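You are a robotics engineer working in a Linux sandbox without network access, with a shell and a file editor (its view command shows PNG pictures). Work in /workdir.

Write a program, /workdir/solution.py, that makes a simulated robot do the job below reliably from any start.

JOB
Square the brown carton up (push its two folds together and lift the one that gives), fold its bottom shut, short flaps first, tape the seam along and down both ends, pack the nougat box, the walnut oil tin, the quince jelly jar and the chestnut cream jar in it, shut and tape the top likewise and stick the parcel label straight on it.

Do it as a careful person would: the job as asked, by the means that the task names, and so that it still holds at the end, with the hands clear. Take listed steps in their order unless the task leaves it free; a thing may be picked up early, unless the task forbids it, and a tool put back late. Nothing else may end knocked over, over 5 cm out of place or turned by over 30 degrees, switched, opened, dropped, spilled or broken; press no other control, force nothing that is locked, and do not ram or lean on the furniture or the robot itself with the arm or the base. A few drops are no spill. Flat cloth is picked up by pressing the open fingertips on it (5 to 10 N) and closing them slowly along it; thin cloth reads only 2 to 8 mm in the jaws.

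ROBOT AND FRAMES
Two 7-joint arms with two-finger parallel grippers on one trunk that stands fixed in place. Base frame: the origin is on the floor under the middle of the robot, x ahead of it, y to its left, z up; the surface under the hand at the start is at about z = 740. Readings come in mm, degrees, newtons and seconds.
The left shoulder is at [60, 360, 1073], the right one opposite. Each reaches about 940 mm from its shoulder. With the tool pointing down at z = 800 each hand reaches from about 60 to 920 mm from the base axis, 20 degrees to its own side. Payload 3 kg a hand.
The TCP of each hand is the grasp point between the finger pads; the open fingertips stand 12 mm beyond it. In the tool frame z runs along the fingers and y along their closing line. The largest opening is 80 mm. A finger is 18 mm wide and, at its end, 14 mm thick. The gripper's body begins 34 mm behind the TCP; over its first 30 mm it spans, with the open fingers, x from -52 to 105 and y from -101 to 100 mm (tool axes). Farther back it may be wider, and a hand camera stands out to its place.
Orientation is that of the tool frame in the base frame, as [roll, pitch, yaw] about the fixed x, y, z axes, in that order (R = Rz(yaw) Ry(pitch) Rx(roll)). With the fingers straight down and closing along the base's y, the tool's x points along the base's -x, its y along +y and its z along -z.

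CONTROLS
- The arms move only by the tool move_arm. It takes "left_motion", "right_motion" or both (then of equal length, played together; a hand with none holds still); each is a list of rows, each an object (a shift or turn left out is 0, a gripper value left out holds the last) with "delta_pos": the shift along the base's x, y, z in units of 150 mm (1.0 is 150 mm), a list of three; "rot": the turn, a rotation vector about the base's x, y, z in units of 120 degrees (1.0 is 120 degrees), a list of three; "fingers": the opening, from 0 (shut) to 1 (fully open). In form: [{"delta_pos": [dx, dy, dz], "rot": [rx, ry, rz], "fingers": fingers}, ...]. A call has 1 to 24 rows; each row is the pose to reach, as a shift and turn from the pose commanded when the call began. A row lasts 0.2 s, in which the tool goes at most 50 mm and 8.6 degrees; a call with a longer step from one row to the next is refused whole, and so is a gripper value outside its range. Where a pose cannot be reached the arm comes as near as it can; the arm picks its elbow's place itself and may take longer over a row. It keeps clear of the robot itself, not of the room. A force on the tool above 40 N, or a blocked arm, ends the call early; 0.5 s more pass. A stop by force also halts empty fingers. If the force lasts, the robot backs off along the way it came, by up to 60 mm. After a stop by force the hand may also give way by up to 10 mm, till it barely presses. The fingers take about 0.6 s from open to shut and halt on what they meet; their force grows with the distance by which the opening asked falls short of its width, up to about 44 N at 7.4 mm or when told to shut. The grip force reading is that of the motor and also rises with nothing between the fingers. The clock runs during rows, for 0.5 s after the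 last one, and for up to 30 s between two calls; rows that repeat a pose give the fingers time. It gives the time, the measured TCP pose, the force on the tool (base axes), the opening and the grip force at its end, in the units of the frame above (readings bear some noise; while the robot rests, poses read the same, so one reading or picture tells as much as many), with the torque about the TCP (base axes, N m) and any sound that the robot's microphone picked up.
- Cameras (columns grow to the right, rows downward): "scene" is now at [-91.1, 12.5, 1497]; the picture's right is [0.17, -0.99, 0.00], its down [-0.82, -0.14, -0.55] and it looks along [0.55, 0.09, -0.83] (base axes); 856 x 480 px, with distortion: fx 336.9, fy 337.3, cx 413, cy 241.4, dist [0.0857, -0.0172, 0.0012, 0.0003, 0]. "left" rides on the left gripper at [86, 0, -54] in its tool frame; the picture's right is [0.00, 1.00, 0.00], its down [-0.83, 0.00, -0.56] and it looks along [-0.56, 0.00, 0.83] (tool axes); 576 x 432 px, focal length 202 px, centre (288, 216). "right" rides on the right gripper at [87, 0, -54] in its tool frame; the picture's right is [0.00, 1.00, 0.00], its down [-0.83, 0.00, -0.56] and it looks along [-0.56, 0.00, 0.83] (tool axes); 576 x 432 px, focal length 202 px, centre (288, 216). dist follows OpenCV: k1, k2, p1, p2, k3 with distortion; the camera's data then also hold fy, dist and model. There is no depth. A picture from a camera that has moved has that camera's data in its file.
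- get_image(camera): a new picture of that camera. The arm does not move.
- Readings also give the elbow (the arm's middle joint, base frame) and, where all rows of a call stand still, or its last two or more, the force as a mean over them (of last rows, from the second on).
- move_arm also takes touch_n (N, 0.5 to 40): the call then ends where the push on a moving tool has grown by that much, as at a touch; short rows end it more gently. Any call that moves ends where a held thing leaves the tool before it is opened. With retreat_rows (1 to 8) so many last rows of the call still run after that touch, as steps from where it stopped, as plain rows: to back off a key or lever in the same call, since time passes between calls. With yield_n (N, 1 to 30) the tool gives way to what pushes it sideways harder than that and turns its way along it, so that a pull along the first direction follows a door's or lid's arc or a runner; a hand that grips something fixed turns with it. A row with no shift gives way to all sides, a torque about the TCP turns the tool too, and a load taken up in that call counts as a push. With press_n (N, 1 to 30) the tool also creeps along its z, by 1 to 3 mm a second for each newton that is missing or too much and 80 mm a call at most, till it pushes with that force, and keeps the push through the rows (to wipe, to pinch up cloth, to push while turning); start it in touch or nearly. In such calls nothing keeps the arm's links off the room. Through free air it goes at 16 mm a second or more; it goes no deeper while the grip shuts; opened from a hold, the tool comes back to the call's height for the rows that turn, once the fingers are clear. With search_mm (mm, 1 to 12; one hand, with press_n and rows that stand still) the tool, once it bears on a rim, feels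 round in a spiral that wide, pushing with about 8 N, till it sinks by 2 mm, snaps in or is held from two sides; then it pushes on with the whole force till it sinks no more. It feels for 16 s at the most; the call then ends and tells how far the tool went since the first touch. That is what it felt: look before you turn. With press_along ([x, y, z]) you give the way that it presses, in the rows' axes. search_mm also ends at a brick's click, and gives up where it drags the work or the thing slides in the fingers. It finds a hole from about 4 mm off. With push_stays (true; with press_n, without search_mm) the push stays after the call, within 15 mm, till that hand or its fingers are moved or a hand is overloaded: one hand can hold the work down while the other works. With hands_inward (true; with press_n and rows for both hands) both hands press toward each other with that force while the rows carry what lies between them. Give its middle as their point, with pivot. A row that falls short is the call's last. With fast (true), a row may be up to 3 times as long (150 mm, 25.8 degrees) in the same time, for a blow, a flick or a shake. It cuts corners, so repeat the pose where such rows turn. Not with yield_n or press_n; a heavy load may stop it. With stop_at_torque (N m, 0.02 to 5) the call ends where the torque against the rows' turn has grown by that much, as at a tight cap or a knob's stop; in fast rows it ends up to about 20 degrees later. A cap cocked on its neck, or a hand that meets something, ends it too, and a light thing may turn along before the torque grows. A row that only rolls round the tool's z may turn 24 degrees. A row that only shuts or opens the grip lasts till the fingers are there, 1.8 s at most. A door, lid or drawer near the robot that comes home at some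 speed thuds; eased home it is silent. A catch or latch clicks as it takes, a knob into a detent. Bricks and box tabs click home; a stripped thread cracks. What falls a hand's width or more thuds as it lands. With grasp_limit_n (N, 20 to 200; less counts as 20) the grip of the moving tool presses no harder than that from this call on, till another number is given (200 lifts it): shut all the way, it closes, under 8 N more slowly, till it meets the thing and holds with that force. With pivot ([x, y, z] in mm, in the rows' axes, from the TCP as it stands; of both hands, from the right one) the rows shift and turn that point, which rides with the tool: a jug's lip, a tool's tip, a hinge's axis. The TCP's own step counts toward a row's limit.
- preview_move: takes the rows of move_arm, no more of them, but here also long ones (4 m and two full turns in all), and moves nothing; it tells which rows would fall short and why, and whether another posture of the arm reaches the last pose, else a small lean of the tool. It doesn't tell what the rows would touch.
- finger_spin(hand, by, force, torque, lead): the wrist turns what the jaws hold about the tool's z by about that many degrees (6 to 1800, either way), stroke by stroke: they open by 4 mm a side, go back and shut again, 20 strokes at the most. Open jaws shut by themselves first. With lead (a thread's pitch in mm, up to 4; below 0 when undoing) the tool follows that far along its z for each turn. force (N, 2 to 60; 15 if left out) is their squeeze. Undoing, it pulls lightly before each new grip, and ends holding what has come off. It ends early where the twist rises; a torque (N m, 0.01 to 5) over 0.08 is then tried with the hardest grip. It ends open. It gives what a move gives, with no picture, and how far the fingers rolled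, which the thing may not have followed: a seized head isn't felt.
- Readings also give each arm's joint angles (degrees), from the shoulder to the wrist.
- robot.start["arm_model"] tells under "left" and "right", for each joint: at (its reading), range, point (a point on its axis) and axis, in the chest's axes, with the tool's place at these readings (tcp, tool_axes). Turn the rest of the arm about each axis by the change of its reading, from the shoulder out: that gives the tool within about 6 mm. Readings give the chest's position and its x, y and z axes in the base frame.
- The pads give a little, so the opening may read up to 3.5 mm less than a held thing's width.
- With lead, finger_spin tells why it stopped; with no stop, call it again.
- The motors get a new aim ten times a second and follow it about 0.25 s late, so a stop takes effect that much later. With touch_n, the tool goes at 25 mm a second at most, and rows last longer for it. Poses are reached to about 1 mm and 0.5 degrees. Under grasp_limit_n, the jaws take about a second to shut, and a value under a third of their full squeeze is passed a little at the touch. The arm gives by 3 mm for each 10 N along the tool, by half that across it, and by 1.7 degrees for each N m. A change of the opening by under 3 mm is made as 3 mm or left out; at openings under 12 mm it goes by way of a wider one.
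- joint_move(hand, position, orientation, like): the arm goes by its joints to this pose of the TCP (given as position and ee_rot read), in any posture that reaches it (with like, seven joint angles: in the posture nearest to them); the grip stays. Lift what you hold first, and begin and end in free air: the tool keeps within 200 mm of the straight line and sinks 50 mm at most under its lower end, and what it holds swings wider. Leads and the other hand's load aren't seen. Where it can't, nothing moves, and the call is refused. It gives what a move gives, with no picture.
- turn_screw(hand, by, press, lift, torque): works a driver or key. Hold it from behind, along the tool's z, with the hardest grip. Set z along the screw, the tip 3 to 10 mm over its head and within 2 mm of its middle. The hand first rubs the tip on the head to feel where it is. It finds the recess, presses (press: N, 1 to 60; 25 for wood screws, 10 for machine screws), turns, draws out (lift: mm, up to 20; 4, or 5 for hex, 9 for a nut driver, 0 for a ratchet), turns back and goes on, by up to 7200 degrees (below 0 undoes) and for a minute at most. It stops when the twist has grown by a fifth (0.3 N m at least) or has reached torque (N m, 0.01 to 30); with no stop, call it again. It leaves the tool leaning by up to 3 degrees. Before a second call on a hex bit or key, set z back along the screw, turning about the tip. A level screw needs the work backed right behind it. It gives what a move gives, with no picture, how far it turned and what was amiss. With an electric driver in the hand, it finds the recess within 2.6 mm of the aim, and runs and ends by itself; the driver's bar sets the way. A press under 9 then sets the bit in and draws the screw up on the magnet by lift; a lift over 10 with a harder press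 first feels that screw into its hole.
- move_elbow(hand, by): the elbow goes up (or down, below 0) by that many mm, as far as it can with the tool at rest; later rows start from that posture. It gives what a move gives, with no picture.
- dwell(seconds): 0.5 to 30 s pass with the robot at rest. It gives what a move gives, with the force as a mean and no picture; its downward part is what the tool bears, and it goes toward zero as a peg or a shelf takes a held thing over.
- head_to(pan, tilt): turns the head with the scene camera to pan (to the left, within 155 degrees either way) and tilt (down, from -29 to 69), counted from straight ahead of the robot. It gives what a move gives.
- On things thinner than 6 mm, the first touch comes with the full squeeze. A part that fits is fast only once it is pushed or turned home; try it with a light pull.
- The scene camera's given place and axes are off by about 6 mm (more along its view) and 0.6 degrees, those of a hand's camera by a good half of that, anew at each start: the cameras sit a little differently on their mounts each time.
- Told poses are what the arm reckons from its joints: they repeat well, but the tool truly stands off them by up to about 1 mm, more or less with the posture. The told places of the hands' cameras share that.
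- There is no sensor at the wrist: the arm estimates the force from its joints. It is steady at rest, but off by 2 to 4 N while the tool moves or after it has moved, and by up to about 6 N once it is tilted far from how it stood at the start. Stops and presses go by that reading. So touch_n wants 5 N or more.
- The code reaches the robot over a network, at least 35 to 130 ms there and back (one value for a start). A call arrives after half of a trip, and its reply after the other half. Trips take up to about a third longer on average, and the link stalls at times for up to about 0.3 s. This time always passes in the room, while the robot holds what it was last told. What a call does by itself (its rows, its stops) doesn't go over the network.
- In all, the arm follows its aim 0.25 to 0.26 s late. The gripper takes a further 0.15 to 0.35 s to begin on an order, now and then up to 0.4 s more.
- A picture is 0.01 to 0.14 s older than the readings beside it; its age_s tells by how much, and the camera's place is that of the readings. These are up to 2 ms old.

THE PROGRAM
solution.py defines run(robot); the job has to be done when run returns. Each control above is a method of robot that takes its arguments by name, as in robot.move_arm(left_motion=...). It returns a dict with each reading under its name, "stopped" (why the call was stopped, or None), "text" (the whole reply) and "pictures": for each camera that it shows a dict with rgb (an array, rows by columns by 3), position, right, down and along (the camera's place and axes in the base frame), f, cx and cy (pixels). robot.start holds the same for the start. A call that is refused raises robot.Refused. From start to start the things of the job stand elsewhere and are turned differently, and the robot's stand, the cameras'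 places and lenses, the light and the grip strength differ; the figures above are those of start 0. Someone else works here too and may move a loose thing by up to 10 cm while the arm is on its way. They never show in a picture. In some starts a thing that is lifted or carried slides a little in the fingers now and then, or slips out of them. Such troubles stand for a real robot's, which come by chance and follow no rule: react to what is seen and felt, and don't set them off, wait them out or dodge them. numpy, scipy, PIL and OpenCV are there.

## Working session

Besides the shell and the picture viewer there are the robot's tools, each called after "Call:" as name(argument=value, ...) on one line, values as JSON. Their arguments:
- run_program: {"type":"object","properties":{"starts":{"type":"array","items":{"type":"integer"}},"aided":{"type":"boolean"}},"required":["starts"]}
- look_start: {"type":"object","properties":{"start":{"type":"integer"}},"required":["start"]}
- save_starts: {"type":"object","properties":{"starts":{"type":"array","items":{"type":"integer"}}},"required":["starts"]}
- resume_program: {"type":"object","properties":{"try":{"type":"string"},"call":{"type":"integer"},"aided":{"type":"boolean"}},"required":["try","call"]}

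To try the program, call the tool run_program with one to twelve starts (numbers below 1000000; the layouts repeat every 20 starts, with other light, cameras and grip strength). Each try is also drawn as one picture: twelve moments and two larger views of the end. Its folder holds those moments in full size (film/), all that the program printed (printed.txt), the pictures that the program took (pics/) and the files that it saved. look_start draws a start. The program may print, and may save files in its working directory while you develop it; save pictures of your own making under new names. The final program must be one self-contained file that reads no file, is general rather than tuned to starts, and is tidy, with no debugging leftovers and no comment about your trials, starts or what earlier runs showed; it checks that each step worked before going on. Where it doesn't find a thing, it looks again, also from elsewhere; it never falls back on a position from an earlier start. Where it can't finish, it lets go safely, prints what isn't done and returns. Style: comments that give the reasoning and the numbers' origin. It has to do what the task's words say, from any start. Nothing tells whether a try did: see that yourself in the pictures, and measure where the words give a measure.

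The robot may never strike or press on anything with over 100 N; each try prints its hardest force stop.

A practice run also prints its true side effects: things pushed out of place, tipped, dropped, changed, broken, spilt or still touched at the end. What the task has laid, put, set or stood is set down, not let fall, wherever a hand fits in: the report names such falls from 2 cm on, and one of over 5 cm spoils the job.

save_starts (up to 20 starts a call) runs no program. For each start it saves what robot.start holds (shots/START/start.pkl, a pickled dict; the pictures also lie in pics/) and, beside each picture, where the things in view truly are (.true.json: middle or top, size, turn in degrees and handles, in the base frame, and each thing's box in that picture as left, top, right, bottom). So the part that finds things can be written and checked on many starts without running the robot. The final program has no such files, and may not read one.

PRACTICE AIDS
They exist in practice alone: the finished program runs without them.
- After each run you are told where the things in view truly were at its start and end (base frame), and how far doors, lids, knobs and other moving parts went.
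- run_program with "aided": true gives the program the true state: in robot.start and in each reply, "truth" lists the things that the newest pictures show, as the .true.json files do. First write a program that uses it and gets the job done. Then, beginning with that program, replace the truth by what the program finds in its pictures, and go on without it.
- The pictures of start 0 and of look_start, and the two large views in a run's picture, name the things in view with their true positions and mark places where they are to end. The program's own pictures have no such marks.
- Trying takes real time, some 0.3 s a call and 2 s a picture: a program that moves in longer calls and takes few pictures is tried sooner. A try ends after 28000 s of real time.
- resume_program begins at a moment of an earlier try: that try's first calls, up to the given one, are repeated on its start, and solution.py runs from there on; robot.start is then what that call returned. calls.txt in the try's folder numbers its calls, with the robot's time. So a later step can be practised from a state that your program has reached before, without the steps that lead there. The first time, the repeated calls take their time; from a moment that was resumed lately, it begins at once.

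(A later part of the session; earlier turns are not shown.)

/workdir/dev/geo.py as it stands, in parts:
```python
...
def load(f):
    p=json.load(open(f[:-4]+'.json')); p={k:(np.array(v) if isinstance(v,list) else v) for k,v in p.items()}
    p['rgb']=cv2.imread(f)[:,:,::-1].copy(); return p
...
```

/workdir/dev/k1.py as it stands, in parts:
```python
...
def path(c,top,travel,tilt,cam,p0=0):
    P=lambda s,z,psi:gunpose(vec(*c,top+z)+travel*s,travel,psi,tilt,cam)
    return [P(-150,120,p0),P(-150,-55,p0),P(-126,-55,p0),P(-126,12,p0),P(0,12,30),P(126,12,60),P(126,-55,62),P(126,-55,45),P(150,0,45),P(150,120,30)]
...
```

```bash
cd /workdir && sed -n 830,1080p src/d_job.py; cat src/e_run.py
```

```text
                self.roll(carton)

        self.choose_station()
        self.achieve('turn the carton over', lambda c: c.shut_below and not c.lying, go_on, tries=7)

    @staticmethod
    def rolling_way(carton, after, hand, ahead):
        """A finger's back presses on an end wall; at 48 degrees the hand's body clears the carton.

        It presses off the middle, to keep the hand off the table. The carton that is still open leans to the right,
        so it is taken near the top, and higher on the right: the squeeze then holds it square.
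        """
        u, side = carton.u, 1 if hand == 'right' else -1
        leans = carton.lying and not carton.shut_below
        up = 42 if leans else 25 * carton.lying
        contact = Z * (up + 3 * side * leans) - carton.v * 34
        square = carton.but(skew=90, foot=carton.foot + u * up * cosd(carton.skew) * leans)
        sag = Z * (HALF_SHORT + up) * (1 - sind(carton.skew)) * leans
        was, will = square.middle[2] - TABLE, after.middle[2] - TABLE + 2 * carton.lying

        def at(angle, squeeze, lift):
            R = turn(u, ahead - angle) @ leaning(-carton.v, u * side, 48)
            middle = square.foot + (after.foot - square.foot) * angle / 90 + Z * (
                was * cosd(angle) + will * sind(angle) + lift)
            return place(middle + turn(u, -angle) @ contact + u * side * (113.5 - squeeze), R, tip(R, 80, -u * side))

        return ([shifted(at(0, gap, 0), -sag) for gap in (-25, -3)] + [at(0, 5, 0)]
                + [at(a, 5, 5) for a in range(0, 91, 10)] + [at(90, 5, 0), at(90, -20, 0)])

    def roll(self, carton):
        """Squeezes the end walls between both hands and rolls the top away by a quarter turn, on to the station."""
        rig = self.rig
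        after = carton.but(foot=self.station, lying=not carton.lying, shut_below=carton.shut_below or not carton.lying,
                           shut_above=False, flaps=[0] * 4)
        self.expected = [after]
        ways = {}
        for hand, aheads in (('left', (45, 35, 25, 55)), ('right', (30, 20, 40, 50))):
            options = [(hand, ahead, self.rolling_way(carton, after, hand, ahead)) for ahead in aheads]
            ways[hand] = self.best((option for option in options if rig.room(option[2], hand_points(80)) > 3), 6)[2]
        rig.prepare(fingers=80, **ways)
        for first, last, step in ((0, 1, 45), (1, 2, 8), (2, 4, 2), (4, 13, 12), (13, 14, 3), (14, 15, 6)):
            rig.move(step=step, swing=5, **{hand: poses[first:last] for hand, poses in ways.items()})
            tr(rig, 'roll %d' % last)

    # -------------------------------------------------------------------------------------------------- packing

    def set_long_flaps(self, low, high, outward):
        """Brings the long flaps between two angles. They spring back by 20 degrees, or by half of a wide bend."""
        def wrong(carton):
            return [side for side in ('back', 'front') if not low < carton.flap(side) < high]

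        def plan(carton, sides, hand, lean):
            """The other hand's hold on a short flap, and this hand's ways along the long ones."""
            end, ways = carton.u * (1 if hand == 'right' else -1), []
            for side in sides:
                out, angle = carton.wall(side)[2], carton.flap(side)
                R = turn(carton.u, 12 * (side == 'back')) @ leaning(end, end, 15)         # away from the leaflet
                if angle >= high:                           # the fingertips push on its inner face
                    way = [place(carton.on_flap(side, a, 64, 0) + end * 50 + Z * 2, R, tip(R, 0, out - Z))
                           for a in np.linspace(angle + 16, outward, 12)]
                else:                                       # the fingers' back pushes on its free edge
                    way = [place(carton.on_flap(side, a) + end * 50 - Z * 14, R, tip(R, 0, -out - Z))
                           for a in np.linspace(angle, 8, 8)]
                    way.insert(0, shifted(way[0], out * 14))
                ways.append([at_height(way[0], 955)] + way)                      # just over the flaps
            hinge, R = carton.middle - end * 111.7 + Z * 47, leaning(-carton.v, -carton.v, lean)
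            tilt = turn(np.cross(end, Z), 15 + 4 * self.attempt)          # outward, to keep the wrists apart
            hold = [(hinge + Z * 66, R), (hinge + tilt @ Z * 66, tilt @ R)]
            whole = [shifted(ways[0][0], end * 170)] * 2 + sum(ways, [])
            return hand, hold, ways, {hand: whole, HANDS[hand == 'left']: hold + hold[1:] * (len(whole) - 2)}

        def bend(carton):
            rig = self.rig
            rig.park(*HANDS)
            plans = [plan(carton, wrong(carton)[:count], hand, lean) for count in range(len(wrong(carton)), 0, -1)
                     for hand, lean in (('right', 20), ('left', 0), ('right', 0), ('left', -15))]
            hand, hold, ways, both = self.best((p for p in plans if rig.room(p[-1][p[0]], hand_points(0)) > 3), 9)
            holder, aside = HANDS[hand == 'left'], both[hand][0]
            bent = np.isin(SIDES, wrong(carton)[:len(ways)])
            self.expected = [carton.but(flaps=np.where(bent, outward / 2 + 1, carton.flaps))]
            rig.prepare(fingers=0, **both)
            rig.grip(holder, 30)
            rig.move(**{holder: shifted(hold[0], Z * 40)})
            rig.move(step=10, **{holder: hold[0]})
            rig.grip(holder, 0)
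            down = Z * (rig.feel(holder, -Z, 13, 12, stride=2) or 12)     # pressed down, the carton stays in place
            rig.move(swing=3, **{holder: shifted(hold[1], -down)})
            rig.move(**{hand: aside})
            for way in ways:
                rig.move(**{hand: way[0]})
                rig.move(step=15, **{hand: way[1]})
                rig.move(step=8, **{hand: way[2:]})
                tr(rig, 'bent')
                rig.move(step=15, **{hand: way[-2::-1]})
            rig.move(**{hand: aside})
            rig.move(step=2, swing=3, **{holder: [shifted(hold[0], -down), hold[0]]})
            rig.grip(holder, 30)

        self.achieve('bend the long flaps', lambda c: not wrong(c), bend, tries=5)

    def pack(self):
        self.set_long_flaps(-90, -35, outward=-95)          # spread, so that the hand's body gets down to the rim
        for name in GOODS:
            self.achieve(f'pack the {name}', lambda c: name not in self.things, lambda c: self.stow(c, name), tries=9)
        self.set_long_flaps(-32, 1, outward=-30)            # long flaps that lean in would jam the short ones

    def stowing_ways(self, name, thing):
        """Ways (hand, opening, poses) from a grip on a good to its place; it enters nearer the carton's middle."""
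        carton, packing = self.carton, PACKING[name]
        axes = turn(Z, carton.yaw)
        camera = axes @ packing.camera
        for far_round, hand, (opening, grip) in product((0, 1), HANDS, self.grips(name, thing, packing, camera)[:6]):
            end = (carton.foot + axes @ packing.slot + camera * packing.offset + Z * (grip[0][2] - TABLE),
                   leaning(camera, -camera, packing.lean))
            entry = shifted(end, -axes @ unit(level(packing.slot, 0)) * (2 if name == TIN else 7))
            way = swings(at_height(grip, 1000), at_height(entry, 1000))[far_round]
            if self.rig.room(way, hand_points(opening)) > 10:
                yield hand, opening, [grip] + way + [shifted(entry, Z * 110), shifted(entry, Z * 20), end]

    def fell_in(self, carton, name):
        """True if a good has slipped from the fingers over the carton, and does not lie anywhere round it."""
        walls, eyes = carton.but(shut_above=True).block(), self.eyes
        return (name in eyes.lost and walls.distance(self.things[name].foot) < 40
                and not eyes.spot(name, eyes.views, carton.foot, 300, CLEARLY, [walls]))

    def stow(self, carton, name):
        """Packs a good; if it is hemmed in, toppled or too far off for that, it is first stood in a better place."""
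        if not self.fell_in(carton, name):
            for good in GOODS[GOODS.index(name):]:
                self.eyes.find(good, self.eyes.views)
            self.rig.park(*HANDS)
            try:
                self.carry(name, lambda thing: self.best(self.stowing_ways(name, thing), least=4 * (self.attempt < 2)))
            except Cramped:
                return self.set_aside(name, carton.foot - carton.u * 280, carton.block().points(25))
        del self.things[name]
        good_truth(self.rig, carton, name)

    # ------------------------------------------------------------------------------------------------ labelling

    def label(self):
        rig, eyes = self.rig, self.eyes

        def labelled(carton):
            shape = {'paper': [box((-45, 45), (-30, 30), carton.top[2] - TABLE + vec(0, 0.5))]}
            foot, yaw, score = search(eyes.views, shape, carton.foot, 90, carton.yaw + np.arange(-30, 31, 3))
            note('  label', turn(Z, -carton.yaw) @ (foot - carton.foot), yaw - carton.yaw, round(score, 2))
            return score > 0.4

        def go_on(carton):
            feeder = self.things[FEEDER]
            drawn = bool(pinch) and search(eyes.views, {'paper': [LABEL]}, feeder.foot, 10, [feeder.yaw])[2] < 0.4
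            rig.park('right')
            if not drawn:                                   # else it still clings to the finger
                feeder = eyes.find(FEEDER, eyes.glance('left', level(feeder.foot - X * 70, 940), -X) or eyes.views)
            try:
                pinches = [pinch] if drawn else product((0, -25, -38, 25), (1, -1))
                pinch[:], middle, ways = self.best(self.labelling_ways(carton, feeder, pinches), 8,
                                                   least=6 if self.attempt < 2 else 0)
            except Cramped:                                 # the carton stands too near the feeder
                foot = self.free_place(carton.foot - Y * 110, CIRCLE, FOOTING * 0.9)
                return self.shift(carton, carton.foot if foot is None else foot, -85)
            note('  option', pinch)
            rig.grip('left', 0 if drawn else 50)
            rig.grip('right', 14)
            rig.prepare(but=FEEDER, **ways)
            if not drawn:
                self.draw_label(ways['left'])
            return self.lay_label(carton, middle, ways)

        pinch = []
        self.achieve('stick the label on', labelled, go_on, tries=7)

    @staticmethod
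    def dabbing(carton, point):
        """The right fingertips on a point of the carton's top, with the wrist out of the left hand's way."""
        return place(point, leaning(carton.u, carton.u, 29), (9, 0, 12))

    def labelling_ways(self, carton, feeder, pinches):
        """Both hands' ways from the feeder to the middle of a long flap, where the leaflet shows the label.

        A pinch says how far askew the left hand comes in the label's plane, and on which side its camera is.
        """
        def holding(point, forward, slope):
            R = frame(forward * cosd(slope) - Z * sind(slope), np.cross(forward, Z) * camera)
            return place(point, R @ turn(Y, askew * camera))

        u, into = carton.u, heading(feeder.yaw + 90)
        for (askew, camera), side in product(pinches, (-37, 37)):
            end = feeder.foot + into * (LABEL_END + 16 - abs(askew) / 15) + Z * (LABEL_HEIGHT + 6)
            middle = carton.top + carton.v * side
            draw = [holding(end + into * along + Z * up, into, 35)
                    for along, up in ((-50, 10), (0, 0), (-90, 36), (-90, 150))]
            lay = [holding(middle + u * (along - abs(askew) / 4) + Z * up, u, 48) for along, up in (
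                (-8, 120), (-8, 66), (-8, 52), (-12, 46), (-16, 40), (-43, 40), (-63, 45), (-125, 80), (-125, 160))]
            right = [self.dabbing(carton, middle + by) for by in [u * 150 + Z * 100] * 9 + [u * 33] * 5 + [u * -36]]
            if (self.rig.room([shifted(draw[0], Z * 200)] + draw, hand_points(50), FEEDER, [carton.block()]) > 6
                    and self.rig.room(lay, hand_points(16)) > 3):
                yield (askew, camera), middle, {'left': draw + lay + draw[-1:] * 2, 'right': right}

    def draw_label(self, way):
        """The left hand pinches the label's free end and draws it off the feeder."""
        rig = self.rig
        rig.move(left=way[0])
        rig.move(left=way[1], step=8, wary=True)
        rig.grip('left', 0)
        label_truth(rig, 'pinched')
        rig.move(left=way[2], step=5)

    def lay_label(self, carton, middle, ways):
        """The left hand lets the label's far end down on the carton, and the right one presses it on from there."""
        rig, way = self.rig, ways['left']

        def dab(along):
            rig.move(right=self.dabbing(carton, middle + carton.u * along + Z * 20))
            rig.slide('right', -Z * 16, step=6)
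            rig.feel('right', -Z, 8, 12)

        rig.move(left=way[3:5], right=ways['right'][3:5], step=22)
        label_truth(rig, 'drawn')
        rig.move(left=way[5], step=12)
        rig.move(left=way[6:9], step=4)
        label_truth(rig, 'laid')
        dab(33)                                             # now that it sticks there, it peels off the lower finger
        rig.grip('left', 16)
        rig.move(left=way[9:11], step=4)
        rig.move(left=way[11:13], step=15)
        rig.move(left=way[13])
        for along in (12, -12, -36):
            rig.slide('right', Z * 20, step=10)
            dab(along)
        rig.slide('right', Z * 40, step=10)
        label_truth(rig, 'dabbed')

    def tidy_up(self):
        """Lets go of everything, returns the gun to where it lay, and clears the hands."""
        self.back_off()
        try:
            if self.gun_home:
                self.move_gun([(self.gun_home.foot, self.gun_home.yaw)])
        except Trouble as trouble:
            print(f'Not done: put the tape gun back ({trouble}).')
        self.back_off()

    def steps(self):
        return [('find everything and make room', self.survey), ('square the carton up', self.square_up),
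                ('fold the bottom', self.fold), ('tape the bottom', self.tape), ('turn the carton over', self.turn_over),
                ('pack the goods', self.pack), ('fold the top', self.fold), ('tape the top', self.tape),
                ('stick the label on', self.label)]


def run(robot):
    job = Job(robot)
    steps = job.steps()
    try:
        while steps:
            steps[0][1]()
            del steps[0]
    except Trouble as trouble:
        print(f'Stopped: {trouble}. Not done: ' + '; '.join(what for what, _ in steps) + '.')
    finally:
        job.tidy_up()
```

```bash
cd /workdir && cat src/a_motion.py
```

```text
"""Makes up a carton, packs it, tapes it shut and labels it.

The flat carton is dragged to a free place, squared up and stood on its top flaps. Its bottom, now uppermost, is
folded and taped; it is turned over, packed, folded and taped again, and labelled. After each action the cameras
look at the carton anew, and the next action is chosen from what they see, so a failed one is simply repeated.
Lengths are in mm and angles in degrees, in the robot's base frame unless said otherwise.
"""
from collections import namedtuple
from contextlib import contextmanager, suppress
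from copy import copy
from itertools import chain, islice, product

import cv2
import numpy as np
from scipy.spatial.transform import Rotation

X, Y, Z = np.eye(3)
HANDS = ('left', 'right')
TABLE = 740.0                    # height of the table top
CLEAR = 1130.0                   # a hand travels at this height: over the open carton (995) and the leaflet (1005)


class Trouble(Exception):
    """A step did not go as planned."""


class Cramped(Trouble):
    """A step was not begun, for want of room or reach."""


# ---------------------------------------------------------------------------------------------------- geometry
# A pose is a pair (position in mm, rotation matrix) in the base frame.

def vec(*values):
    return np.array(values, float)


def unit(v):
    return np.asarray(v, float) / np.linalg.norm(v)


def turn(axis, degrees):
    return Rotation.from_rotvec(unit(axis) * np.radians(degrees)).as_matrix()


def sind(degrees):
    return np.sin(np.radians(degrees))


def cosd(degrees):
    return np.cos(np.radians(degrees))


def frame(z, x):
    """The rotation with this z axis whose x axis is as near to x as can be."""
    z = unit(z)
    x = unit(x - z * (x @ z))
    return np.column_stack([x, np.cross(z, x), z])


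def leaning(camera, towards=X, degrees=0):
    """Fingers down with the camera on the given side, then the wrist tipped towards a direction."""
    return turn(np.cross(Z, towards), degrees) @ frame(-Z, camera)


def place(point, R, spot=(0, 0, 12)):
    """The pose that puts a spot of the hand (tool axes; by default the fingertips' end) on a point."""
    return point - R @ vec(*spot), R


def compose(outer, inner):
    return outer[0] + outer[1] @ inner[0], outer[1] @ inner[1]


def inverse(pose):
    return -pose[1].T @ pose[0], pose[1].T


def shifted(pose, by):
    return pose[0] + by, pose[1]


def at_height(pose, z):
    return vec(*pose[0][:2], z), pose[1]


def between(a, b, share):
    twist = Rotation.from_matrix(b[1] @ a[1].T).as_rotvec()
    return a[0] + share * (b[0] - a[0]), Rotation.from_rotvec(share * twist).as_matrix() @ a[1]


def subdivide(starts, ways, step, swing):
    """Cuts the hands' ways (equally long lists of poses) into rows of at most step mm and swing degrees."""
    rows, last = {hand: [] for hand in ways}, dict(starts)
    for poses in zip(*ways.values()):
        count = 1
        for hand, pose in zip(ways, poses):
            angle = np.degrees(Rotation.from_matrix(pose[1] @ last[hand][1].T).magnitude())
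            count = max(count, np.linalg.norm(pose[0] - last[hand][0]) / step, angle / swing)
        count = int(np.ceil(count))
        for hand, pose in zip(ways, poses):
            rows[hand] += [between(last[hand], pose, k / count) for k in range(1, count + 1)]
            last[hand] = pose
    return rows


def heading(degrees):
    return vec(cosd(degrees), sind(degrees), 0)


def bearing(v):
    return np.degrees(np.arctan2(v[1], v[0]))


def wrap(degrees, period=360):
    return (degrees + period / 2) % period - period / 2


def distance(a, b):
    return np.linalg.norm(a - b)


def level(point, z=TABLE):
    return vec(point[0], point[1], z)


class Block:
    """A box, given by its middle, its axes (columns) and its size along them."""

    def __init__(self, centre, size, axes=np.eye(3)):
        self.centre, self.axes, self.half = vec(*centre), axes, vec(*size) / 2
        self.foot, self.yaw, self.stance = None, 0, 0

    def put(self, foot, yaw, stance=0):
        """This box, given in a thing's own axes, with that thing standing on the table."""
        block = Block(turn(Z, yaw) @ self.centre + level(foot), 2 * self.half, turn(Z, yaw) @ self.axes)
        block.foot, block.yaw, block.stance = level(foot), yaw, stance
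        return block

    def distance(self, points):
        over = np.abs((points - self.centre) @ self.axes) - self.half
        return np.linalg.norm(np.maximum(over, 0), axis=-1) + np.minimum(over.max(-1), 0)

    def points(self, spacing=np.inf):
        """A grid of points that fills the box; by default its corners."""
        steps = [np.linspace(-h, h, int(2 * h / spacing) + 2) for h in self.half]
        return np.stack(np.meshgrid(*steps, indexing='ij'), -1).reshape(-1, 3) @ self.axes.T + self.centre


def hand_points(opening, spacing=12):
    """The hand's shape in tool axes: fingers, body, the block at its back, the camera and its stalk."""
    parts = [((0, side * (opening / 2 + 7), -11), (18, 14, 46)) for side in (-1, 1)]
    parts += [((0, 0, -70), (40, 202, 72)), ((-36, 0, -63), (32, 60, 36)), ((88, 0, -63), (34, 44, 26)),
              ((45, 0, -75), (50, 20, 20))]
    return np.vstack([Block(centre, size).points(spacing) for centre, size in parts])


def tip(R, opening=0, towards=-Z):
    """The spot at the fingers' end (18 by 14 mm each) that sticks out most in a direction."""
    d = R.T @ towards
    return vec(9, 14 + opening / 2, 0) * np.sign(d) * (np.abs(d) > 0.05) + Z * 12


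# ------------------------------------------------------------------------------------------------------ motion

class Arm:
    """Kinematics of one arm, for many postures at once."""

    # Balls along the links, as (joint whose point starts the link, joint that ends it, radius); 7 is the TCP.
    LINKS = ((0, 2, 70), (3, 4, 62), (4, 6, 55), (6, 7, 45))

    def __init__(self, start, hand, things):
        model, chest = start['arm_model'][hand], vec(*start['chest position'])
        self.at, self.limits = np.radians(model['at']), np.radians(model['range'])
        self.points, self.tcp = np.array(model['point']) + chest, np.array(model['tcp']) + chest
        self.axes = np.array([unit(axis) for axis in model['axis']])
        self.tool, self.things = np.array(model['tool_axes']).T, things
        self.crosses = [np.cross(np.eye(3), axis) for axis in self.axes]
        self.refused = []                                   # postures from which the robot would not go on

    def forward(self, q):
        """Joint points followed by the TCP, joint axes and tool rotation for each posture."""
        R, t = np.tile(np.eye(3), (len(q), 1, 1)), np.zeros((len(q), 3))
        points, axes = [], []
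        for point, axis, K, angle in zip(self.points, self.axes, self.crosses, (q - self.at).T[..., None, None]):
            points.append(R @ point + t)
            axes.append(R @ axis)
            R = R @ (np.eye(3) + np.sin(angle) * K + (1 - np.cos(angle)) * (K @ K))
            t = points[-1] - R @ point
        return np.stack(points + [R @ self.tcp + t], 1), np.stack(axes, 1), R @ self.tool

    @staticmethod
    def jacobian(points, axes):
        """Each joint's effect on the tool, with 300 mm counted as one radian."""
        return np.concatenate([np.cross(axes, points[:, 7:] - points[:, :7]) / 300, axes], 2)

    def solve(self, q, pose, rounds):
        """Least joint motion to a pose, which is how the arm itself follows rows. Gives the miss in mm too."""
        for _ in range(rounds + 1):
            points, axes, tool = self.forward(q)
            twist = Rotation.from_matrix(pose[1] @ tool.transpose(0, 2, 1)).as_rotvec()
            error = np.c_[(pose[0] - points[:, 7]) / 300, twist]
            J = self.jacobian(points, axes)
            step = (J @ np.linalg.solve(J.transpose(0, 2, 1) @ J + 1e-4 * np.eye(6), error[..., None]))[..., 0]
            step *= np.minimum(1, 0.4 / (np.abs(step).max(1, keepdims=True) + 1e-9))
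            q = np.clip(q + step, *self.limits.T)
        return q, 300 * np.linalg.norm(error, axis=1)

    def balls(self, q):
        """Centres and radii of balls that cover the links and the hand's body."""
        points, _, tool = self.forward(q)
        centres = [points[:, a] + s * (points[:, b] - points[:, a]) * (0.65 if b == 7 else 1)
                   for a, b, _ in self.LINKS for s in (0, 0.25, 0.5, 0.75, 1)]
        centres += [points[:, 7] + tool @ vec(0, y, -65) for y in (-70, -35, 35, 70)]
        return np.stack(centres, 1), np.r_[np.repeat([r for _, _, r in self.LINKS], 5), [34] * 4]

    def obstacle(self, q):
        """The arm in these postures, as the other arm's obstacle."""
        centres, radii = self.balls(q)
        return [(balls, radii) for balls in centres]

    def ease(self, q, other):
        """How comfortable postures are: in degrees from the nearest joint limit, and in room (3 mm count as one)."""
        margin = np.degrees(np.minimum(q - self.limits[:, 0], self.limits[:, 1] - q))
        lean, roll, elbow = np.degrees(q[:, 1:4].T)         # the elbow stays on top; at 27 degrees it is stretched
        margin[:, 1:4] = np.minimum(margin[:, 1:4] + (0, 0, 3), np.c_[lean + 80, 115 - np.abs(roll), (elbow - 33) / 2])
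        margin = np.column_stack([margin] + [np.degrees(np.abs(q - bad).max(1)) - 8 for bad in self.refused])
        agility = np.linalg.svd(self.jacobian(*self.forward(q)[:2]), compute_uv=False)[:, -1]      # 0 where singular
        centres, radii = self.balls(q)
        base = self.points[0]
        column = np.linalg.norm(centres[:, 8:] - np.minimum(base, base + Z * (centres[:, 8:, 2:] - base[2])), axis=2)
        room = [(column - radii[8:] - 75).min(1),                       # the arm's own base
                (centres[:, :9, 2] - radii[:9]).min(1) - 900,           # elbow and forearm stay high
                (centres[:, 9:16, 2] - radii[9:16]).min(1) - TABLE - 20]
        room += [(thing.distance(centres[:, :14]) - radii[:14]).min(1) for thing in self.things.values()]
        if other is not None:                               # hand against hand is settled by each step's design
            gaps = np.linalg.norm(centres[:, :, None] - other[0], axis=3) - radii[:, None] - other[1]
            room += [gaps[:, :16].min((1, 2)), gaps[:, :, :16].min((1, 2))]
        return np.minimum(margin.min(1), 120 * agility - 4), np.min(room, 0) / 3

    def follow(self, q, rows, others):
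        """The least ease (in joints, in room) of each start posture along the rows, and the postures on the way."""
        joints, room, trail = np.full(len(q), np.inf), np.full(len(q), np.inf), []
        for pose, other in zip(rows, others):
            before = q
            q, miss = self.solve(q, pose, 2)
            jump = np.degrees(np.abs(q - before).max(1))    # large near a singular posture
            margin, gap = self.ease(q, other)
            joints, room = np.minimum.reduce([joints, margin, 40 - 20 * miss, 55 - jump]), np.minimum(room, gap)
            trail.append(q)
        return joints, room, np.stack(trail, 1)

    def postures(self, pose, now):
        """Many different postures that reach a pose."""
        seeds = np.random.default_rng(0).uniform(*self.limits.T, (200, 7))
        seeds[:, :3] *= (0.6, 0.7, 0.7)                     # the arm stays turned to the front, elbow on top
        q, miss = self.solve(np.vstack([now, seeds]), pose, 25)
        q = q[(miss < 0.5) & (np.abs(q[:, 2]) < 1.9)]
        return q[np.unique(np.round(q / 0.2), axis=0, return_index=True)[1]]

    def within(self, pose, reach=740):
        """The pose, drawn in so that the wrist (207 mm behind the TCP) is no farther than that from the shoulder."""
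        out = pose[0] - 207 * pose[1][:, 2] - self.points[0]
        excess = np.linalg.norm(out[:2]) - np.sqrt(reach ** 2 - out[2] ** 2)
        return shifted(pose, -unit(level(out, 0)) * max(0, excess))

    def hover(self, pose):
        """The pose at travelling height over a pose."""
        return self.within(at_height(pose, max(CLEAR, pose[0][2])))


class Rig:
    """Both arms, moved by absolute poses."""

    def __init__(self, robot):
        self.robot, self.reply = robot, robot.start
        self.things = {}                                    # name: Block, for all that stands on the table
        self.arms = {hand: Arm(robot.start, hand, self.things) for hand in HANDS}
        self.aim = {hand: self.pose(hand) for hand in HANDS}          # rows count from the commanded pose

    def pose(self, hand):
        angles = self.reply[hand + '_ee_rot']
        return vec(*self.reply[hand + '_position']), Rotation.from_euler('xyz', angles, degrees=True).as_matrix()

    def force(self, hand):
        return vec(*self.reply[hand + '_ft_force'])

    def width(self, hand):
        return self.reply[hand + '_gripper_width']

    def squeeze(self, hand):
        return self.reply[hand + '_grasp_force']

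    def joints(self, hand):
        return np.radians([self.reply[hand + '_joint angles']])

    def call(self, control, **arguments):
        """Calls a control that moves; gives the reason why it ended early, if it did."""
        try:
            self.reply = getattr(self.robot, control)(**arguments)
        except self.robot.Refused as why:
            note('  refused', str(why)[:150])
            raise Cramped(str(why)) from why
        lines = self.reply['text'].split('\n')
        return self.reply['stopped'] or next((line for line in lines if 'out of reach' in line), None)

    def move(self, step=45, swing=8, wary=False, **ways):
        """Moves one or both hands through poses (left=, right=: a pose or a list) at step mm per 0.2 s.

        A wary move ends at a touch of 15 N, which is well above the force reading's error.
        """
        rows = subdivide(self.aim, {hand: way if isinstance(way, list) else [way] for hand, way in ways.items()},
                         step, swing)
        for first in range(0, len(next(iter(rows.values()))), 24):
            stop = self.call('move_arm', **({'touch_n': 15} if wary else {}), **{hand + '_motion': [
                {'delta_pos': list((p - self.aim[hand][0]) / 150),
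                 'rot': list(Rotation.from_matrix(R @ self.aim[hand][1].T).as_rotvec(degrees=True) / 120)}
                for p, R in poses[first:first + 24]] for hand, poses in rows.items()})
            for hand, poses in rows.items():
                self.aim[hand] = self.pose(hand) if stop else poses[first:first + 24][-1]
                if stop and f'{hand} hand out of reach' in stop:
                    self.arms[hand].refused.append(self.joints(hand))
            if stop:
                raise Trouble(stop)

    def slide(self, hand, by, step=45):
        self.move(step, **{hand: shifted(self.aim[hand], by)})

    def grip(self, hand, opening, newtons=200):
        self.call('move_arm', grasp_limit_n=newtons, **{hand + '_motion': [{'fingers': opening / 80}]})
        return self.width(hand)

    def feel(self, hand, direction, newtons, farthest, stride=1.5):
        """Creeps on until the push has grown by so much; gives the way gone, or None if nothing was met.

        The force reading is only steady at rest, so the hand stops after each stride.
        """
        self.slide(hand, direction * stride)
        rest = self.force(hand)
        for gone in np.arange(2 * stride, farthest + 0.1, stride):
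            self.slide(hand, direction * stride)
            if (rest - self.force(hand)) @ direction >= newtons:
                return gone
        return None

    def room(self, way, shape, but=None, also=()):
        """The least distance between a shape (points in tool axes) on a way and the things on the table."""
        points = np.vstack([shape @ R.T + p for p, R in subdivide({0: way[0]}, {0: way}, 20, 10)[0]])
        blocks = [thing for name, thing in self.things.items() if name != but] + list(also)
        return min((block.distance(points).min() for block in blocks), default=np.inf)

    def rise(self, *hands):
        """Up to the travelling height: straight up at first, then away from joint limits and the other arm."""
        def ease(way):
            joints, _, trail = arm.follow(self.joints(hand), way, [None] * len(way))
            return min(6, joints[0], 6 + arm.ease(trail[:, -1], self.standing_by(hand, 1)[0])[1][0])

        for hand in hands:
            arm, low = self.arms[hand], self.aim[hand]
            if low[0][2] < CLEAR - 5:
                free, R = arm.within(at_height(low, max(low[0][2], 940)), 790), low[1]
                turns = [R, frame(-Z, R[:, 0] + 1e-3 * X)] + [turn(Z, angle) @ R for angle in (25, -25, 60, -60)]
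                ends = [arm.hover((low[0] + aside, end))
                        for aside in (0, X * 100, Y * 200 * np.sign(arm.points[0, 1])) for end in turns]
                self.move(**{hand: max((subdivide(self.aim, {hand: [free, end]}, 45, 8)[hand] for end in ends), key=ease)})

    def plan(self, hand, rows, others, loaded=False):
        """Ways to begin these rows, best first, as (ease, rows that lead there or None, postures on the way)."""
        arm, now = self.arms[hand], self.joints(hand)
        q = arm.postures(rows[0], now)
        leads = [None] * len(q)
        up = arm.hover(self.aim[hand])
        middle = between(up, rows[0], 0.5)
        for via in (middle, (middle[0], turn(Z, 180) @ middle[1])):       # the wrist may turn either way round
            lead = subdivide(self.aim, {hand: [up, via, rows[0]]}, 60, 12)[hand]
            joints, room, trail = arm.follow(now, lead, [others[0]] * len(lead))
            if min(joints[0], room[0]) > 0:
                q, leads = np.vstack([q, trail[:, -1]]), leads + [[via, rows[0]]]
        if not len(q):
            return []
        joints, room, trail = arm.follow(q, rows, others)
        ease = np.minimum(joints, room)
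        awkward = np.abs(q[:, 2]) + np.abs(q[:, 4]) / 2      # the elbow or wrist is turned out to the side
        by_rows = np.array([lead is not None for lead in leads])          # gentler on a load than a joint move
        score = (np.minimum(joints, 20) + np.minimum(room, 12) - 4 * awkward - np.abs(q - now).sum(1) / 2
                 + by_rows * (12 if loaded else 1))
        return [(ease[k], leads[k], trail[k]) for k in np.argsort(-score) if ease[k] > 0]

    def rows_for(self, ways):
        """The ways from the travelling height on, cut into rows for planning."""
        ways = {hand: [self.arms[hand].hover(way[0])] + way for hand, way in ways.items()}
        return subdivide({hand: way[0] for hand, way in ways.items()}, ways, 60, 12)

    def standing_by(self, hand, count):
        """The other arm as it stands, as an obstacle for so many rows."""
        partner = HANDS[hand == 'left']
        return self.arms[partner].obstacle(self.joints(partner)) * count

    def choices(self, rows, loaded=False):
        """Each hand's plans for its rows, best first. Of two, the right arm chooses one that suits the left too."""
        hand = max(rows)
        plans = self.plan(hand, rows[hand], self.standing_by(hand, len(rows[hand])), loaded)
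        if len(rows) == 1 or not plans:
            return {hand: plans}
        pairs = []
        for plan in plans[:8]:
            left = self.plan('left', rows['left'], self.arms['right'].obstacle(plan[2]))
            pairs.append((min(plan[0], left[0][0] if left else 0), [plan], left))
            if pairs[-1][0] > 5:
                break
        _, right, left = max(pairs, key=lambda pair: pair[0])
        return {'right': right + plans, 'left': left}

    def ease(self, **ways):
        """How well the hands can follow these ways; 0 if they can't."""
        return min(plans[0][0] if plans else 0 for plans in self.choices(self.rows_for(ways)).values())

    def prepare(self, fingers=None, loaded=False, but=None, **ways):
        """Brings the hands over the start of their ways, in postures from which the whole ways can be followed.

        They must keep clear of all things but the one named.
        """
        self.rise(*ways)
        rows = self.rows_for(ways)
        choices = self.choices(rows, loaded)
        for hand, plans in choices.items():
            note('  plan', hand, *[(round(e), lead is not None, np.degrees(t[0]).round()) for e, lead, t in plans[:1]])
            if not plans:
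                raise Cramped(f'the {hand} arm has no posture for this step')
            if self.room(rows[hand], hand_points(self.width(hand) if fingers is None else fingers), but) < 0:
                raise Cramped(f'something is in the way of the {hand} hand')
        for hand, plans in choices.items():
            self.bring(hand, rows[hand][0], plans, loaded)
            if fingers is not None and abs(self.width(hand) - fingers) > 1:
                self.grip(hand, fingers)

    def bring(self, hand, pose, plans, loaded):
        """Takes a hand to a pose by the first of these plans that the robot accepts."""
        for _, lead, trail in plans[:4] + [plan for plan in plans if plan[1]]:
            if lead:
                return self.move(step=25 if loaded else 45, **{hand: lead})
            if self.swing_to(hand, pose, trail[0]):
                return None
        arm = self.arms[hand]                               # from the posture of rest the joints find their way
        self.swing_to(hand, PARKED[hand], arm.solve(arm.at[None], PARKED[hand], 25)[0][0])
        if not any(self.swing_to(hand, pose, trail[0]) for _, _, trail in plans[:6]):
            raise Trouble(f'the {hand} arm finds no way to this step')

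    def swing_to(self, hand, pose, q):
        """By the joints to a posture; False if the robot knows no way there."""
        angles = Rotation.from_matrix(pose[1]).as_euler('xyz', degrees=True)
        try:
            stop = self.call('joint_move', hand=hand, position=list(pose[0]), orientation=list(angles),
                             like=list(np.degrees(q)))
        except Cramped:
            return False
        self.aim[hand] = self.pose(hand) if stop else pose
        if stop:
            raise Trouble(stop)
        return True

    def park(self, *hands):
        """Out of the way of the other arm and of the head's view."""
        self.rise(*hands)
        for hand in hands:
            if np.linalg.norm(self.aim[hand][0] - PARKED[hand][0]) > 5:
                self.prepare(**{hand: [PARKED[hand]]})


PARKED = {'left': (vec(390, 560, CLEAR), leaning(-X)), 'right': (vec(390, -620, CLEAR), leaning(-X))}
```

```bash
cd /workdir && for s in 114 115 119; do echo == $s; cat runs/110_start$s/printed.txt | cut -c1-220 | head -20; ls runs/110_start$s | head; done; grep -n "left the tool\|thud" runs/110_start114/calls.txt | cut -c1-250; head -c 600 runs/110_start114/calls.txt
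```

```text
== 114
While trying to pack the chestnut cream jar: the chestnut cream jar has slipped from the fingers
While trying to pack the chestnut cream jar: the chestnut cream jar is nowhere to be seen
While trying to pack the chestnut cream jar: the chestnut cream jar is nowhere to be seen
While trying to pack the chestnut cream jar: the chestnut cream jar is nowhere to be seen
While trying to pack the chestnut cream jar: the chestnut cream jar is nowhere to be seen
While trying to pack the chestnut cream jar: the chestnut cream jar is nowhere to be seen
While trying to pack the chestnut cream jar: the chestnut cream jar is nowhere to be seen
While trying to pack the chestnut cream jar: the chestnut cream jar is nowhere to be seen
While trying to pack the chestnut cream jar: the chestnut cream jar is nowhere to be seen
Stopped: could not pack the chestnut cream jar. Not done: pack the goods; fold the top; tape the top; stick the label on.
calls.txt
film
film.png
pics
printed.txt
solution.py
== 115
While trying to pack the nougat box: the quince jelly jar is nowhere to be seen
While trying to pack the nougat box: the quince jelly jar is nowhere to be seen
While trying to pack the nougat box: the quince jelly jar is nowhere to be seen
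While trying to pack the nougat box: the quince jelly jar is nowhere to be seen
While trying to pack the nougat box: the quince jelly jar is nowhere to be seen
While trying to pack the nougat box: the quince jelly jar is nowhere to be seen
While trying to pack the nougat box: the quince jelly jar is nowhere to be seen
While trying to pack the nougat box: the quince jelly jar is nowhere to be seen
While trying to pack the nougat box: the quince jelly jar is nowhere to be seen
Stopped: could not pack the nougat box. Not done: pack the goods; fold the top; tape the top; stick the label on.
calls.txt
film
film.png
pics
printed.txt
solution.py
== 119
While trying to tape the seam: left hand out of reach, approached as far as the arm can: row 5 (row 5: the arm would meet the other arm; short by 18.0 mm and 1.0 degrees)
While trying to tape the seam: left hand out of reach, approached as far as the arm can: row 5 (row 5: the arm would meet the other arm; short by 18.0 mm and 1.0 degrees)
While trying to tape the seam: left hand out of reach, approached as far as the arm can: row 5 (row 5: the arm would meet the other arm; short by 18.0 mm and 1.0 degrees)
While trying to tape the seam: left hand out of reach, approached as far as the arm can: row 5 (row 5: the arm would meet the other arm; short by 16.0 mm and 1.0 degrees)
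While trying to tape the seam: left hand out of reach, approached as far as the arm can: row 5 (row 5: the arm would meet the other arm; short by 16.0 mm and 1.0 degrees)
While trying to tape the seam: the left arm finds no way to this step
While trying to tape the seam: the left arm finds no way to this step
While trying to tape the seam: the left arm finds no way to this step
Stopped: could not tape the seam. Not done: tape the bottom; turn the carton over; pack the goods; fold the top; tape the top; stick the label on.
calls.txt
film
film.png
pics
printed.txt
solution.py
1 1.3 s move_arm
2 2.5 s move_arm
3 5.3 s joint_move
4 10.8 s move_arm
5 15.7 s move_arm
6 17.0 s head_to
7 18.0 s dwell
8 18.1 s get_image
9 19.2 s dwell
10 19.3 s get_image
11 20.3 s dwell
12 20.4 s get_image
13 28.0 s joint_move
14 29.1 s move_arm
15 30.2 s dwell
16 30.2 s get_image
17 32.1 s move_arm
18 35.1 s move_arm
19 36.3 s move_arm
20 37.5 s dwell
21 37.5 s get_image
22 39.2 s move_arm
23 44.0 s joint_move
24 45.4 s move_arm
25 46.4 s dwell
26 46.5 s get_image
27 48.1 s move_arm
28 51.2 s move_arm
29 53.0 s move_arm
30 54.0 s dwell
31 54.1 s get_image
32 56.0 s move_arm
33 57.1 s mov
```

```bash
cd /workdir && cat dev/mont.py; wc -l runs/110_start114/calls.txt; ls runs/110_start114/film; ls runs/110_start114/pics/*.png | sed 's/.*\///' | sort -n | tr '\n' ' ' | sed 's/\.png//g' | cut -c1100-2600
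```

```text
import sys,glob,cv2,numpy as np
run=sys.argv[1]; w=int(sys.argv[2]); cols=int(sys.argv[3]); ims=[]
for n in sys.argv[4:]:
    p=glob.glob('/workdir/runs/%s/%s'%(run,n if '/' in n else 'pics/%03d_*.png'%int(n)))[0]
    im=cv2.resize(cv2.imread(p),(w,w*3//4),interpolation=cv2.INTER_AREA); cv2.putText(im,p.split('/')[-1],(2,14),0,.5,(0,255,255)); ims.append(im)
while len(ims)%cols and len(ims)>cols: ims.append(ims[0]*0)
cv2.imwrite('/workdir/v/a.png',np.vstack([np.hstack(ims[i:i+cols]) for i in range(0,len(ims),cols)]))
1021 runs/110_start114/calls.txt
00_0s.png
01_184s.png
02_621s.png
03_983s.png
04_1379s.png
05_1515s.png
06_1617s.png
07_1763s.png
08_1822s.png
09_1876s.png
10_1944s.png
11_1992s.png
2_left 784_right 788_scene 790_left 792_right 798_scene 800_left 802_right 806_scene 808_left 810_right 814_scene 816_left 818_right 822_scene 824_left 826_right 832_scene 834_left 836_right 840_scene 842_left 844_right 849_scene 851_left 853_right 857_scene 859_left 861_right 867_scene 869_left 871_right 875_scene 877_left 879_right 883_scene 885_left 887_right 891_scene 893_left 895_right 901_scene 903_left 905_right 909_scene 911_left 913_right 918_scene 920_left 922_right 926_scene 928_left 930_right 936_scene 938_left 940_right 944_scene 946_left 948_right 952_scene 954_left 956_right 960_scene 962_left 964_right 970_scene 972_left 974_right 978_scene 980_left 982_right 986_scene 988_left 990_right 994_scene 996_left 998_right 1004_scene 1006_left 1008_right 1012_scene 1014_left 1016_right 1020_scene 1022_left 1024_right 1028_scene 1030_left 1032_right 1038_scene 1040_left 1042_right 1046_right 1048_scene 1053_right 1065_right 1067_scene 
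```

View /workdir/runs/110_start114/film.png

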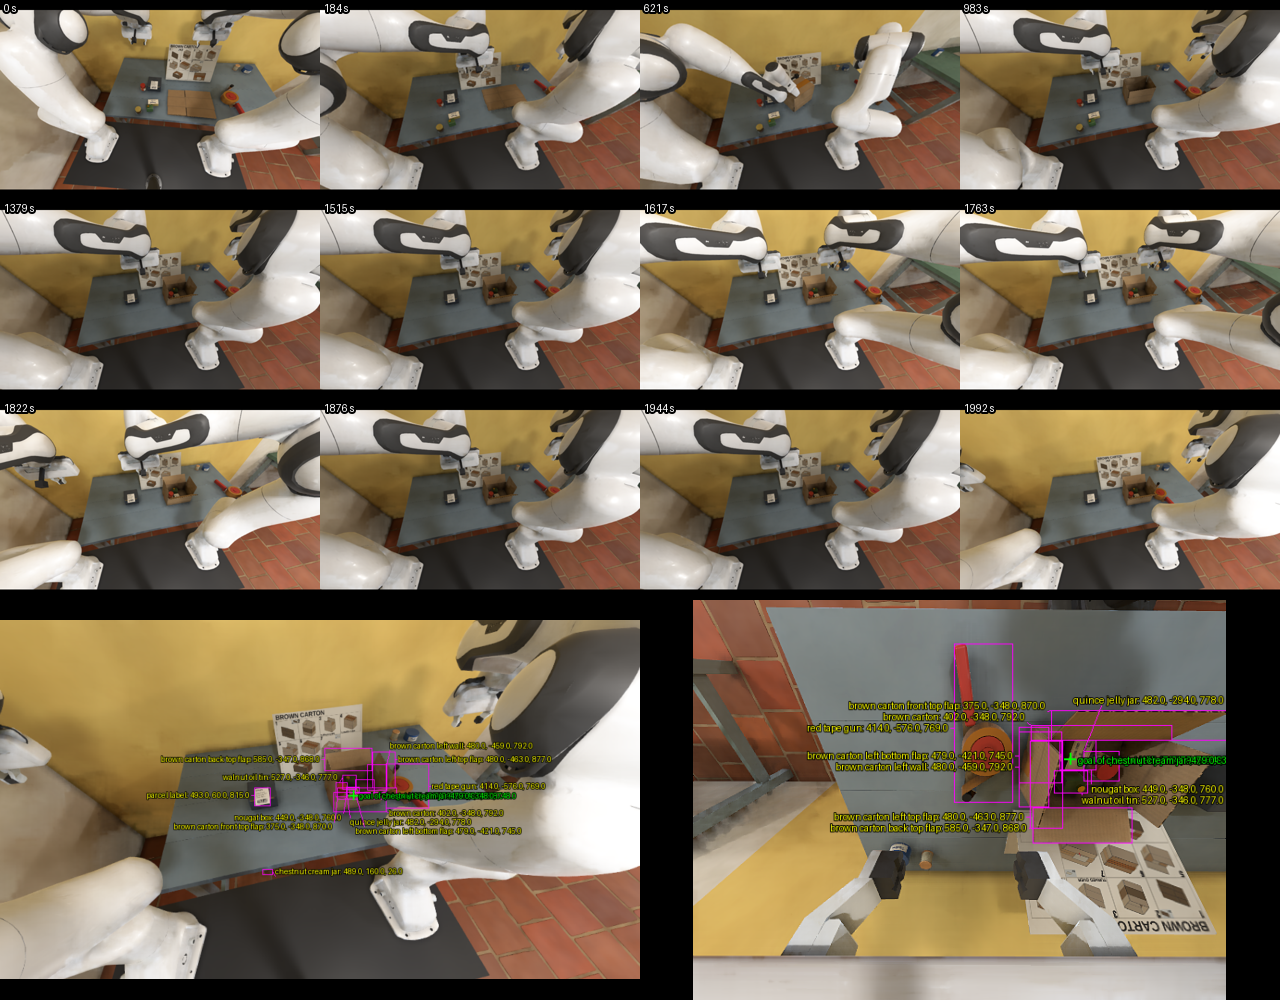

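```bash
cd /workdir && ls runs/110_start114/pics/*.png | sed 's/.*\///' | sort -n | tr '\n' ' ' | sed 's/\.png//g' | cut -c700-1120; echo; awk '$1>=725 && $1<=775' runs/110_start114/calls.txt | tr '\n' ';'; python3 - <<'E'
import json,glob
for p in sorted(glob.glob('/workdir/runs/110_start114/pics/7[3-7]*.json')):
    j=json.load(open(p)); print(p[-16:], [round(x) for x in j['position']])
E
```

```text
 515_left 517_right 533_scene 535_left 537_right 551_scene 553_left 555_right 569_scene 571_left 573_right 606_scene 608_left 610_right 639_scene 641_left 643_right 649_left 664_scene 666_left 668_right 675_right 689_scene 691_left 693_right 701_right 716_scene 718_left 720_right 727_right 741_scene 743_left 745_right 752_right 764_scene 766_left 768_right 772_scene 774_left 776_right 780_scene 782_left 784_right 788_

725 1394.8 s get_image;726 1395.9 s dwell;727 1396.0 s get_image;728 1397.0 s dwell;729 1397.1 s get_image;730 1401.3 s joint_move;731 1403.2 s joint_move;732 1404.2 s dwell;733 1404.3 s get_image;734 1405.4 s dwell;735 1405.4 s get_image;736 1406.5 s dwell;737 1406.5 s get_image;738 1411.0 s joint_move;739 1413.3 s move_arm;740 1414.4 s dwell;741 1414.5 s get_image;742 1415.5 s dwell;743 1415.6 s get_image;744 1416.7 s dwell;745 1416.7 s get_image;746 1440.4 s joint_move;747 1441.4 s move_arm;748 1442.5 s move_arm;749 1445.5 s joint_move;750 1446.6 s dwell;751 1446.6 s get_image;752 1447.8 s dwell;753 1447.8 s get_image;754 1448.9 s dwell;755 1448.9 s get_image;756 1457.9 s joint_move;757 1461.1 s joint_move;758 1462.1 s dwell;759 1462.2 s get_image;760 1463.3 s dwell;761 1463.3 s get_image;762 1464.4 s dwell;763 1464.5 s get_image;764 1468.7 s joint_move;765 1470.6 s joint_move;766 1471.6 s dwell;767 1471.7 s get_image;768 1472.8 s dwell;769 1472.8 s get_image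;770 1473.9 s dwell;771 1473.9 s get_image;772 1478.4 s joint_move;773 1480.8 s move_arm;774 1481.8 s dwell;775 1481.9 s get_image;s/741_scene.json [-87, -16, 1503]
cs/743_left.json [322, -47, 1183]
s/745_right.json [323, -648, 1183]
s/752_right.json [184, 203, 925]
s/764_scene.json [-87, -16, 1503]
cs/766_left.json [322, -47, 1183]
s/768_right.json [323, -647, 1183]
s/772_scene.json [-87, -16, 1503]
cs/774_left.json [312, 351, 1184]
s/776_right.json [313, -50, 1183]
```

```bash
cd /workdir && awk '$1>=690 && $1<=722' runs/110_start114/calls.txt | tr '\n' ';'; python3 dev/mont.py 110_start114 480 3 741 743 752 764 766 774
```

```text
690 1330.0 s move_arm;691 1332.8 s joint_move;692 1335.8 s joint_move;693 1336.9 s dwell;694 1336.9 s get_image;695 1338.0 s dwell;696 1338.0 s get_image;697 1339.1 s dwell;698 1339.2 s get_image;699 1346.4 s joint_move;700 1347.4 s move_arm;701 1353.5 s joint_move;702 1354.4 s move_arm;703 1356.2 s move_arm;704 1357.2 s dwell;705 1357.3 s get_image;706 1360.7 s move_arm;707 1362.4 s move_arm;708 1363.8 s move_arm;709 1365.1 s move_arm;710 1366.0 s move_arm;711 1367.4 s move_arm;712 1369.3 s move_arm;713 1373.4 s joint_move;714 1374.4 s move_arm;715 1377.5 s joint_move;716 1378.8 s dwell;717 1378.8 s get_image;718 1379.9 s dwell;719 1380.4 s get_image;720 1381.5 s dwell;721 1381.5 s get_image;722 1390.5 s joint_move;
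```

View /workdir/v/a.png

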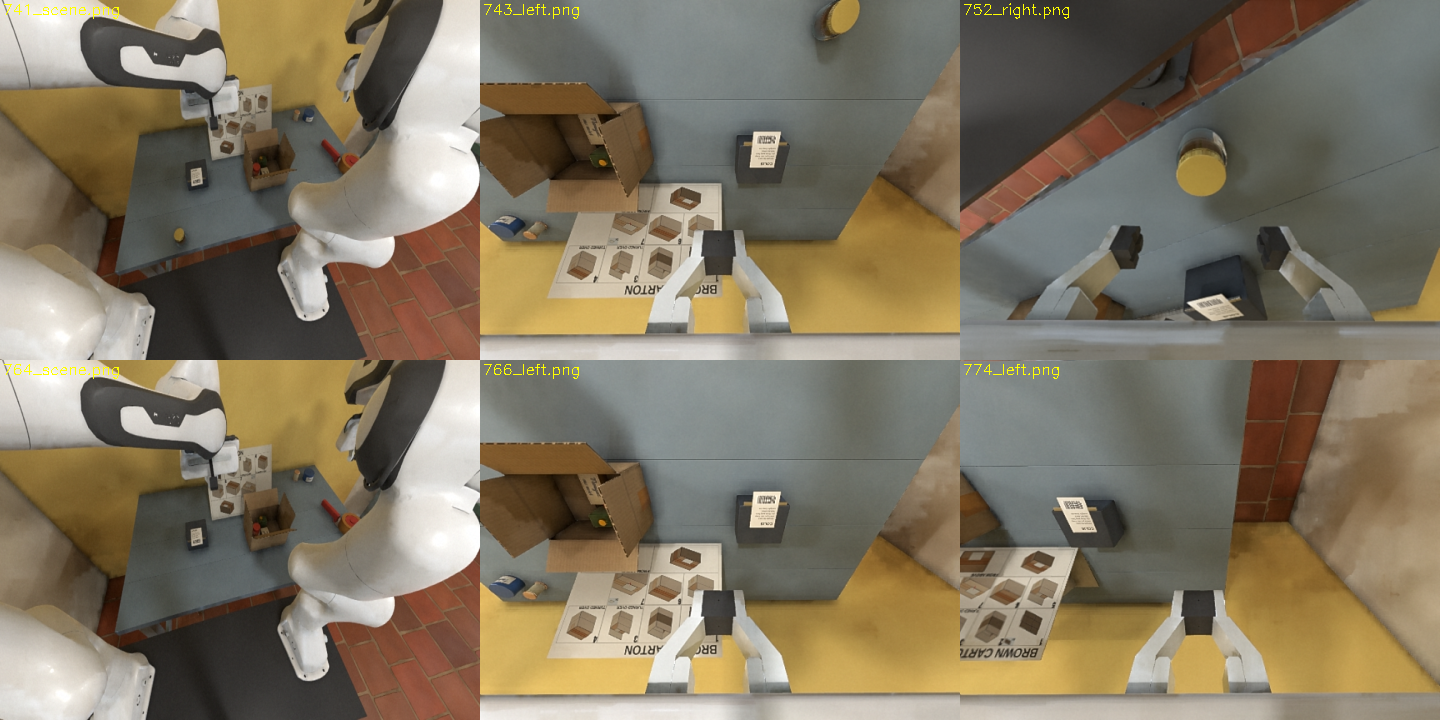

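```bash
cd /workdir && python3 - <<'E'
import json,glob,os
L=sorted(glob.glob('/workdir/runs/110_start115/pics/*.json'),key=lambda p:int(os.path.basename(p).split('_')[0]))
for p in L:
    n=int(os.path.basename(p).split('_')[0])
    if (620<n<790 or n<130) and 'scene' not in p and 'true' not in p:
        j=json.load(open(p)); print(os.path.basename(p)[:-5], [round(x) for x in j['position']],end='; ')
E
```

```text
000_left [444, 115, 1138]; 000_right [404, -329, 1075]; 010_left [302, 558, 1183]; 012_right [303, -620, 1183]; 017_right [395, -251, 1053]; 023_right [481, -164, 1053]; 029_right [482, -338, 1053]; 035_right [505, -613, 953]; 043_left [488, -106, 1053]; 050_left [575, -21, 1052]; 056_left [574, -193, 1053]; 062_left [580, 38, 954]; 068_left [442, 49, 953]; 077_left [449, 48, 989]; 098_left [380, 468, 1182]; 100_right [380, 68, 1183]; 109_left [363, -2, 925]; 123_left [313, 198, 1182]; 125_right [313, -200, 1183]; 628_right [474, -374, 1055]; 642_right [429, -295, 1135]; 656_right [597, -405, 1068]; 664_left [313, 119, 1183]; 666_right [313, -479, 1183]; 672_left [312, 118, 1183]; 674_right [313, -481, 1183]; 692_left [331, 98, 1183]; 694_right [331, -501, 1183]; 710_left [333, 98, 1183]; 712_right [333, -501, 1184]; 728_left [333, 98, 1182]; 730_right [333, -501, 1183]; 766_left [334, 98, 1183]; 768_right [335, -501, 1182]; 774_left [402, 50, 1184]; 776_right [403, -351, 1182]; 782_left [371, -206, 1184]; 784_right [403, -651, 1183]; 
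```

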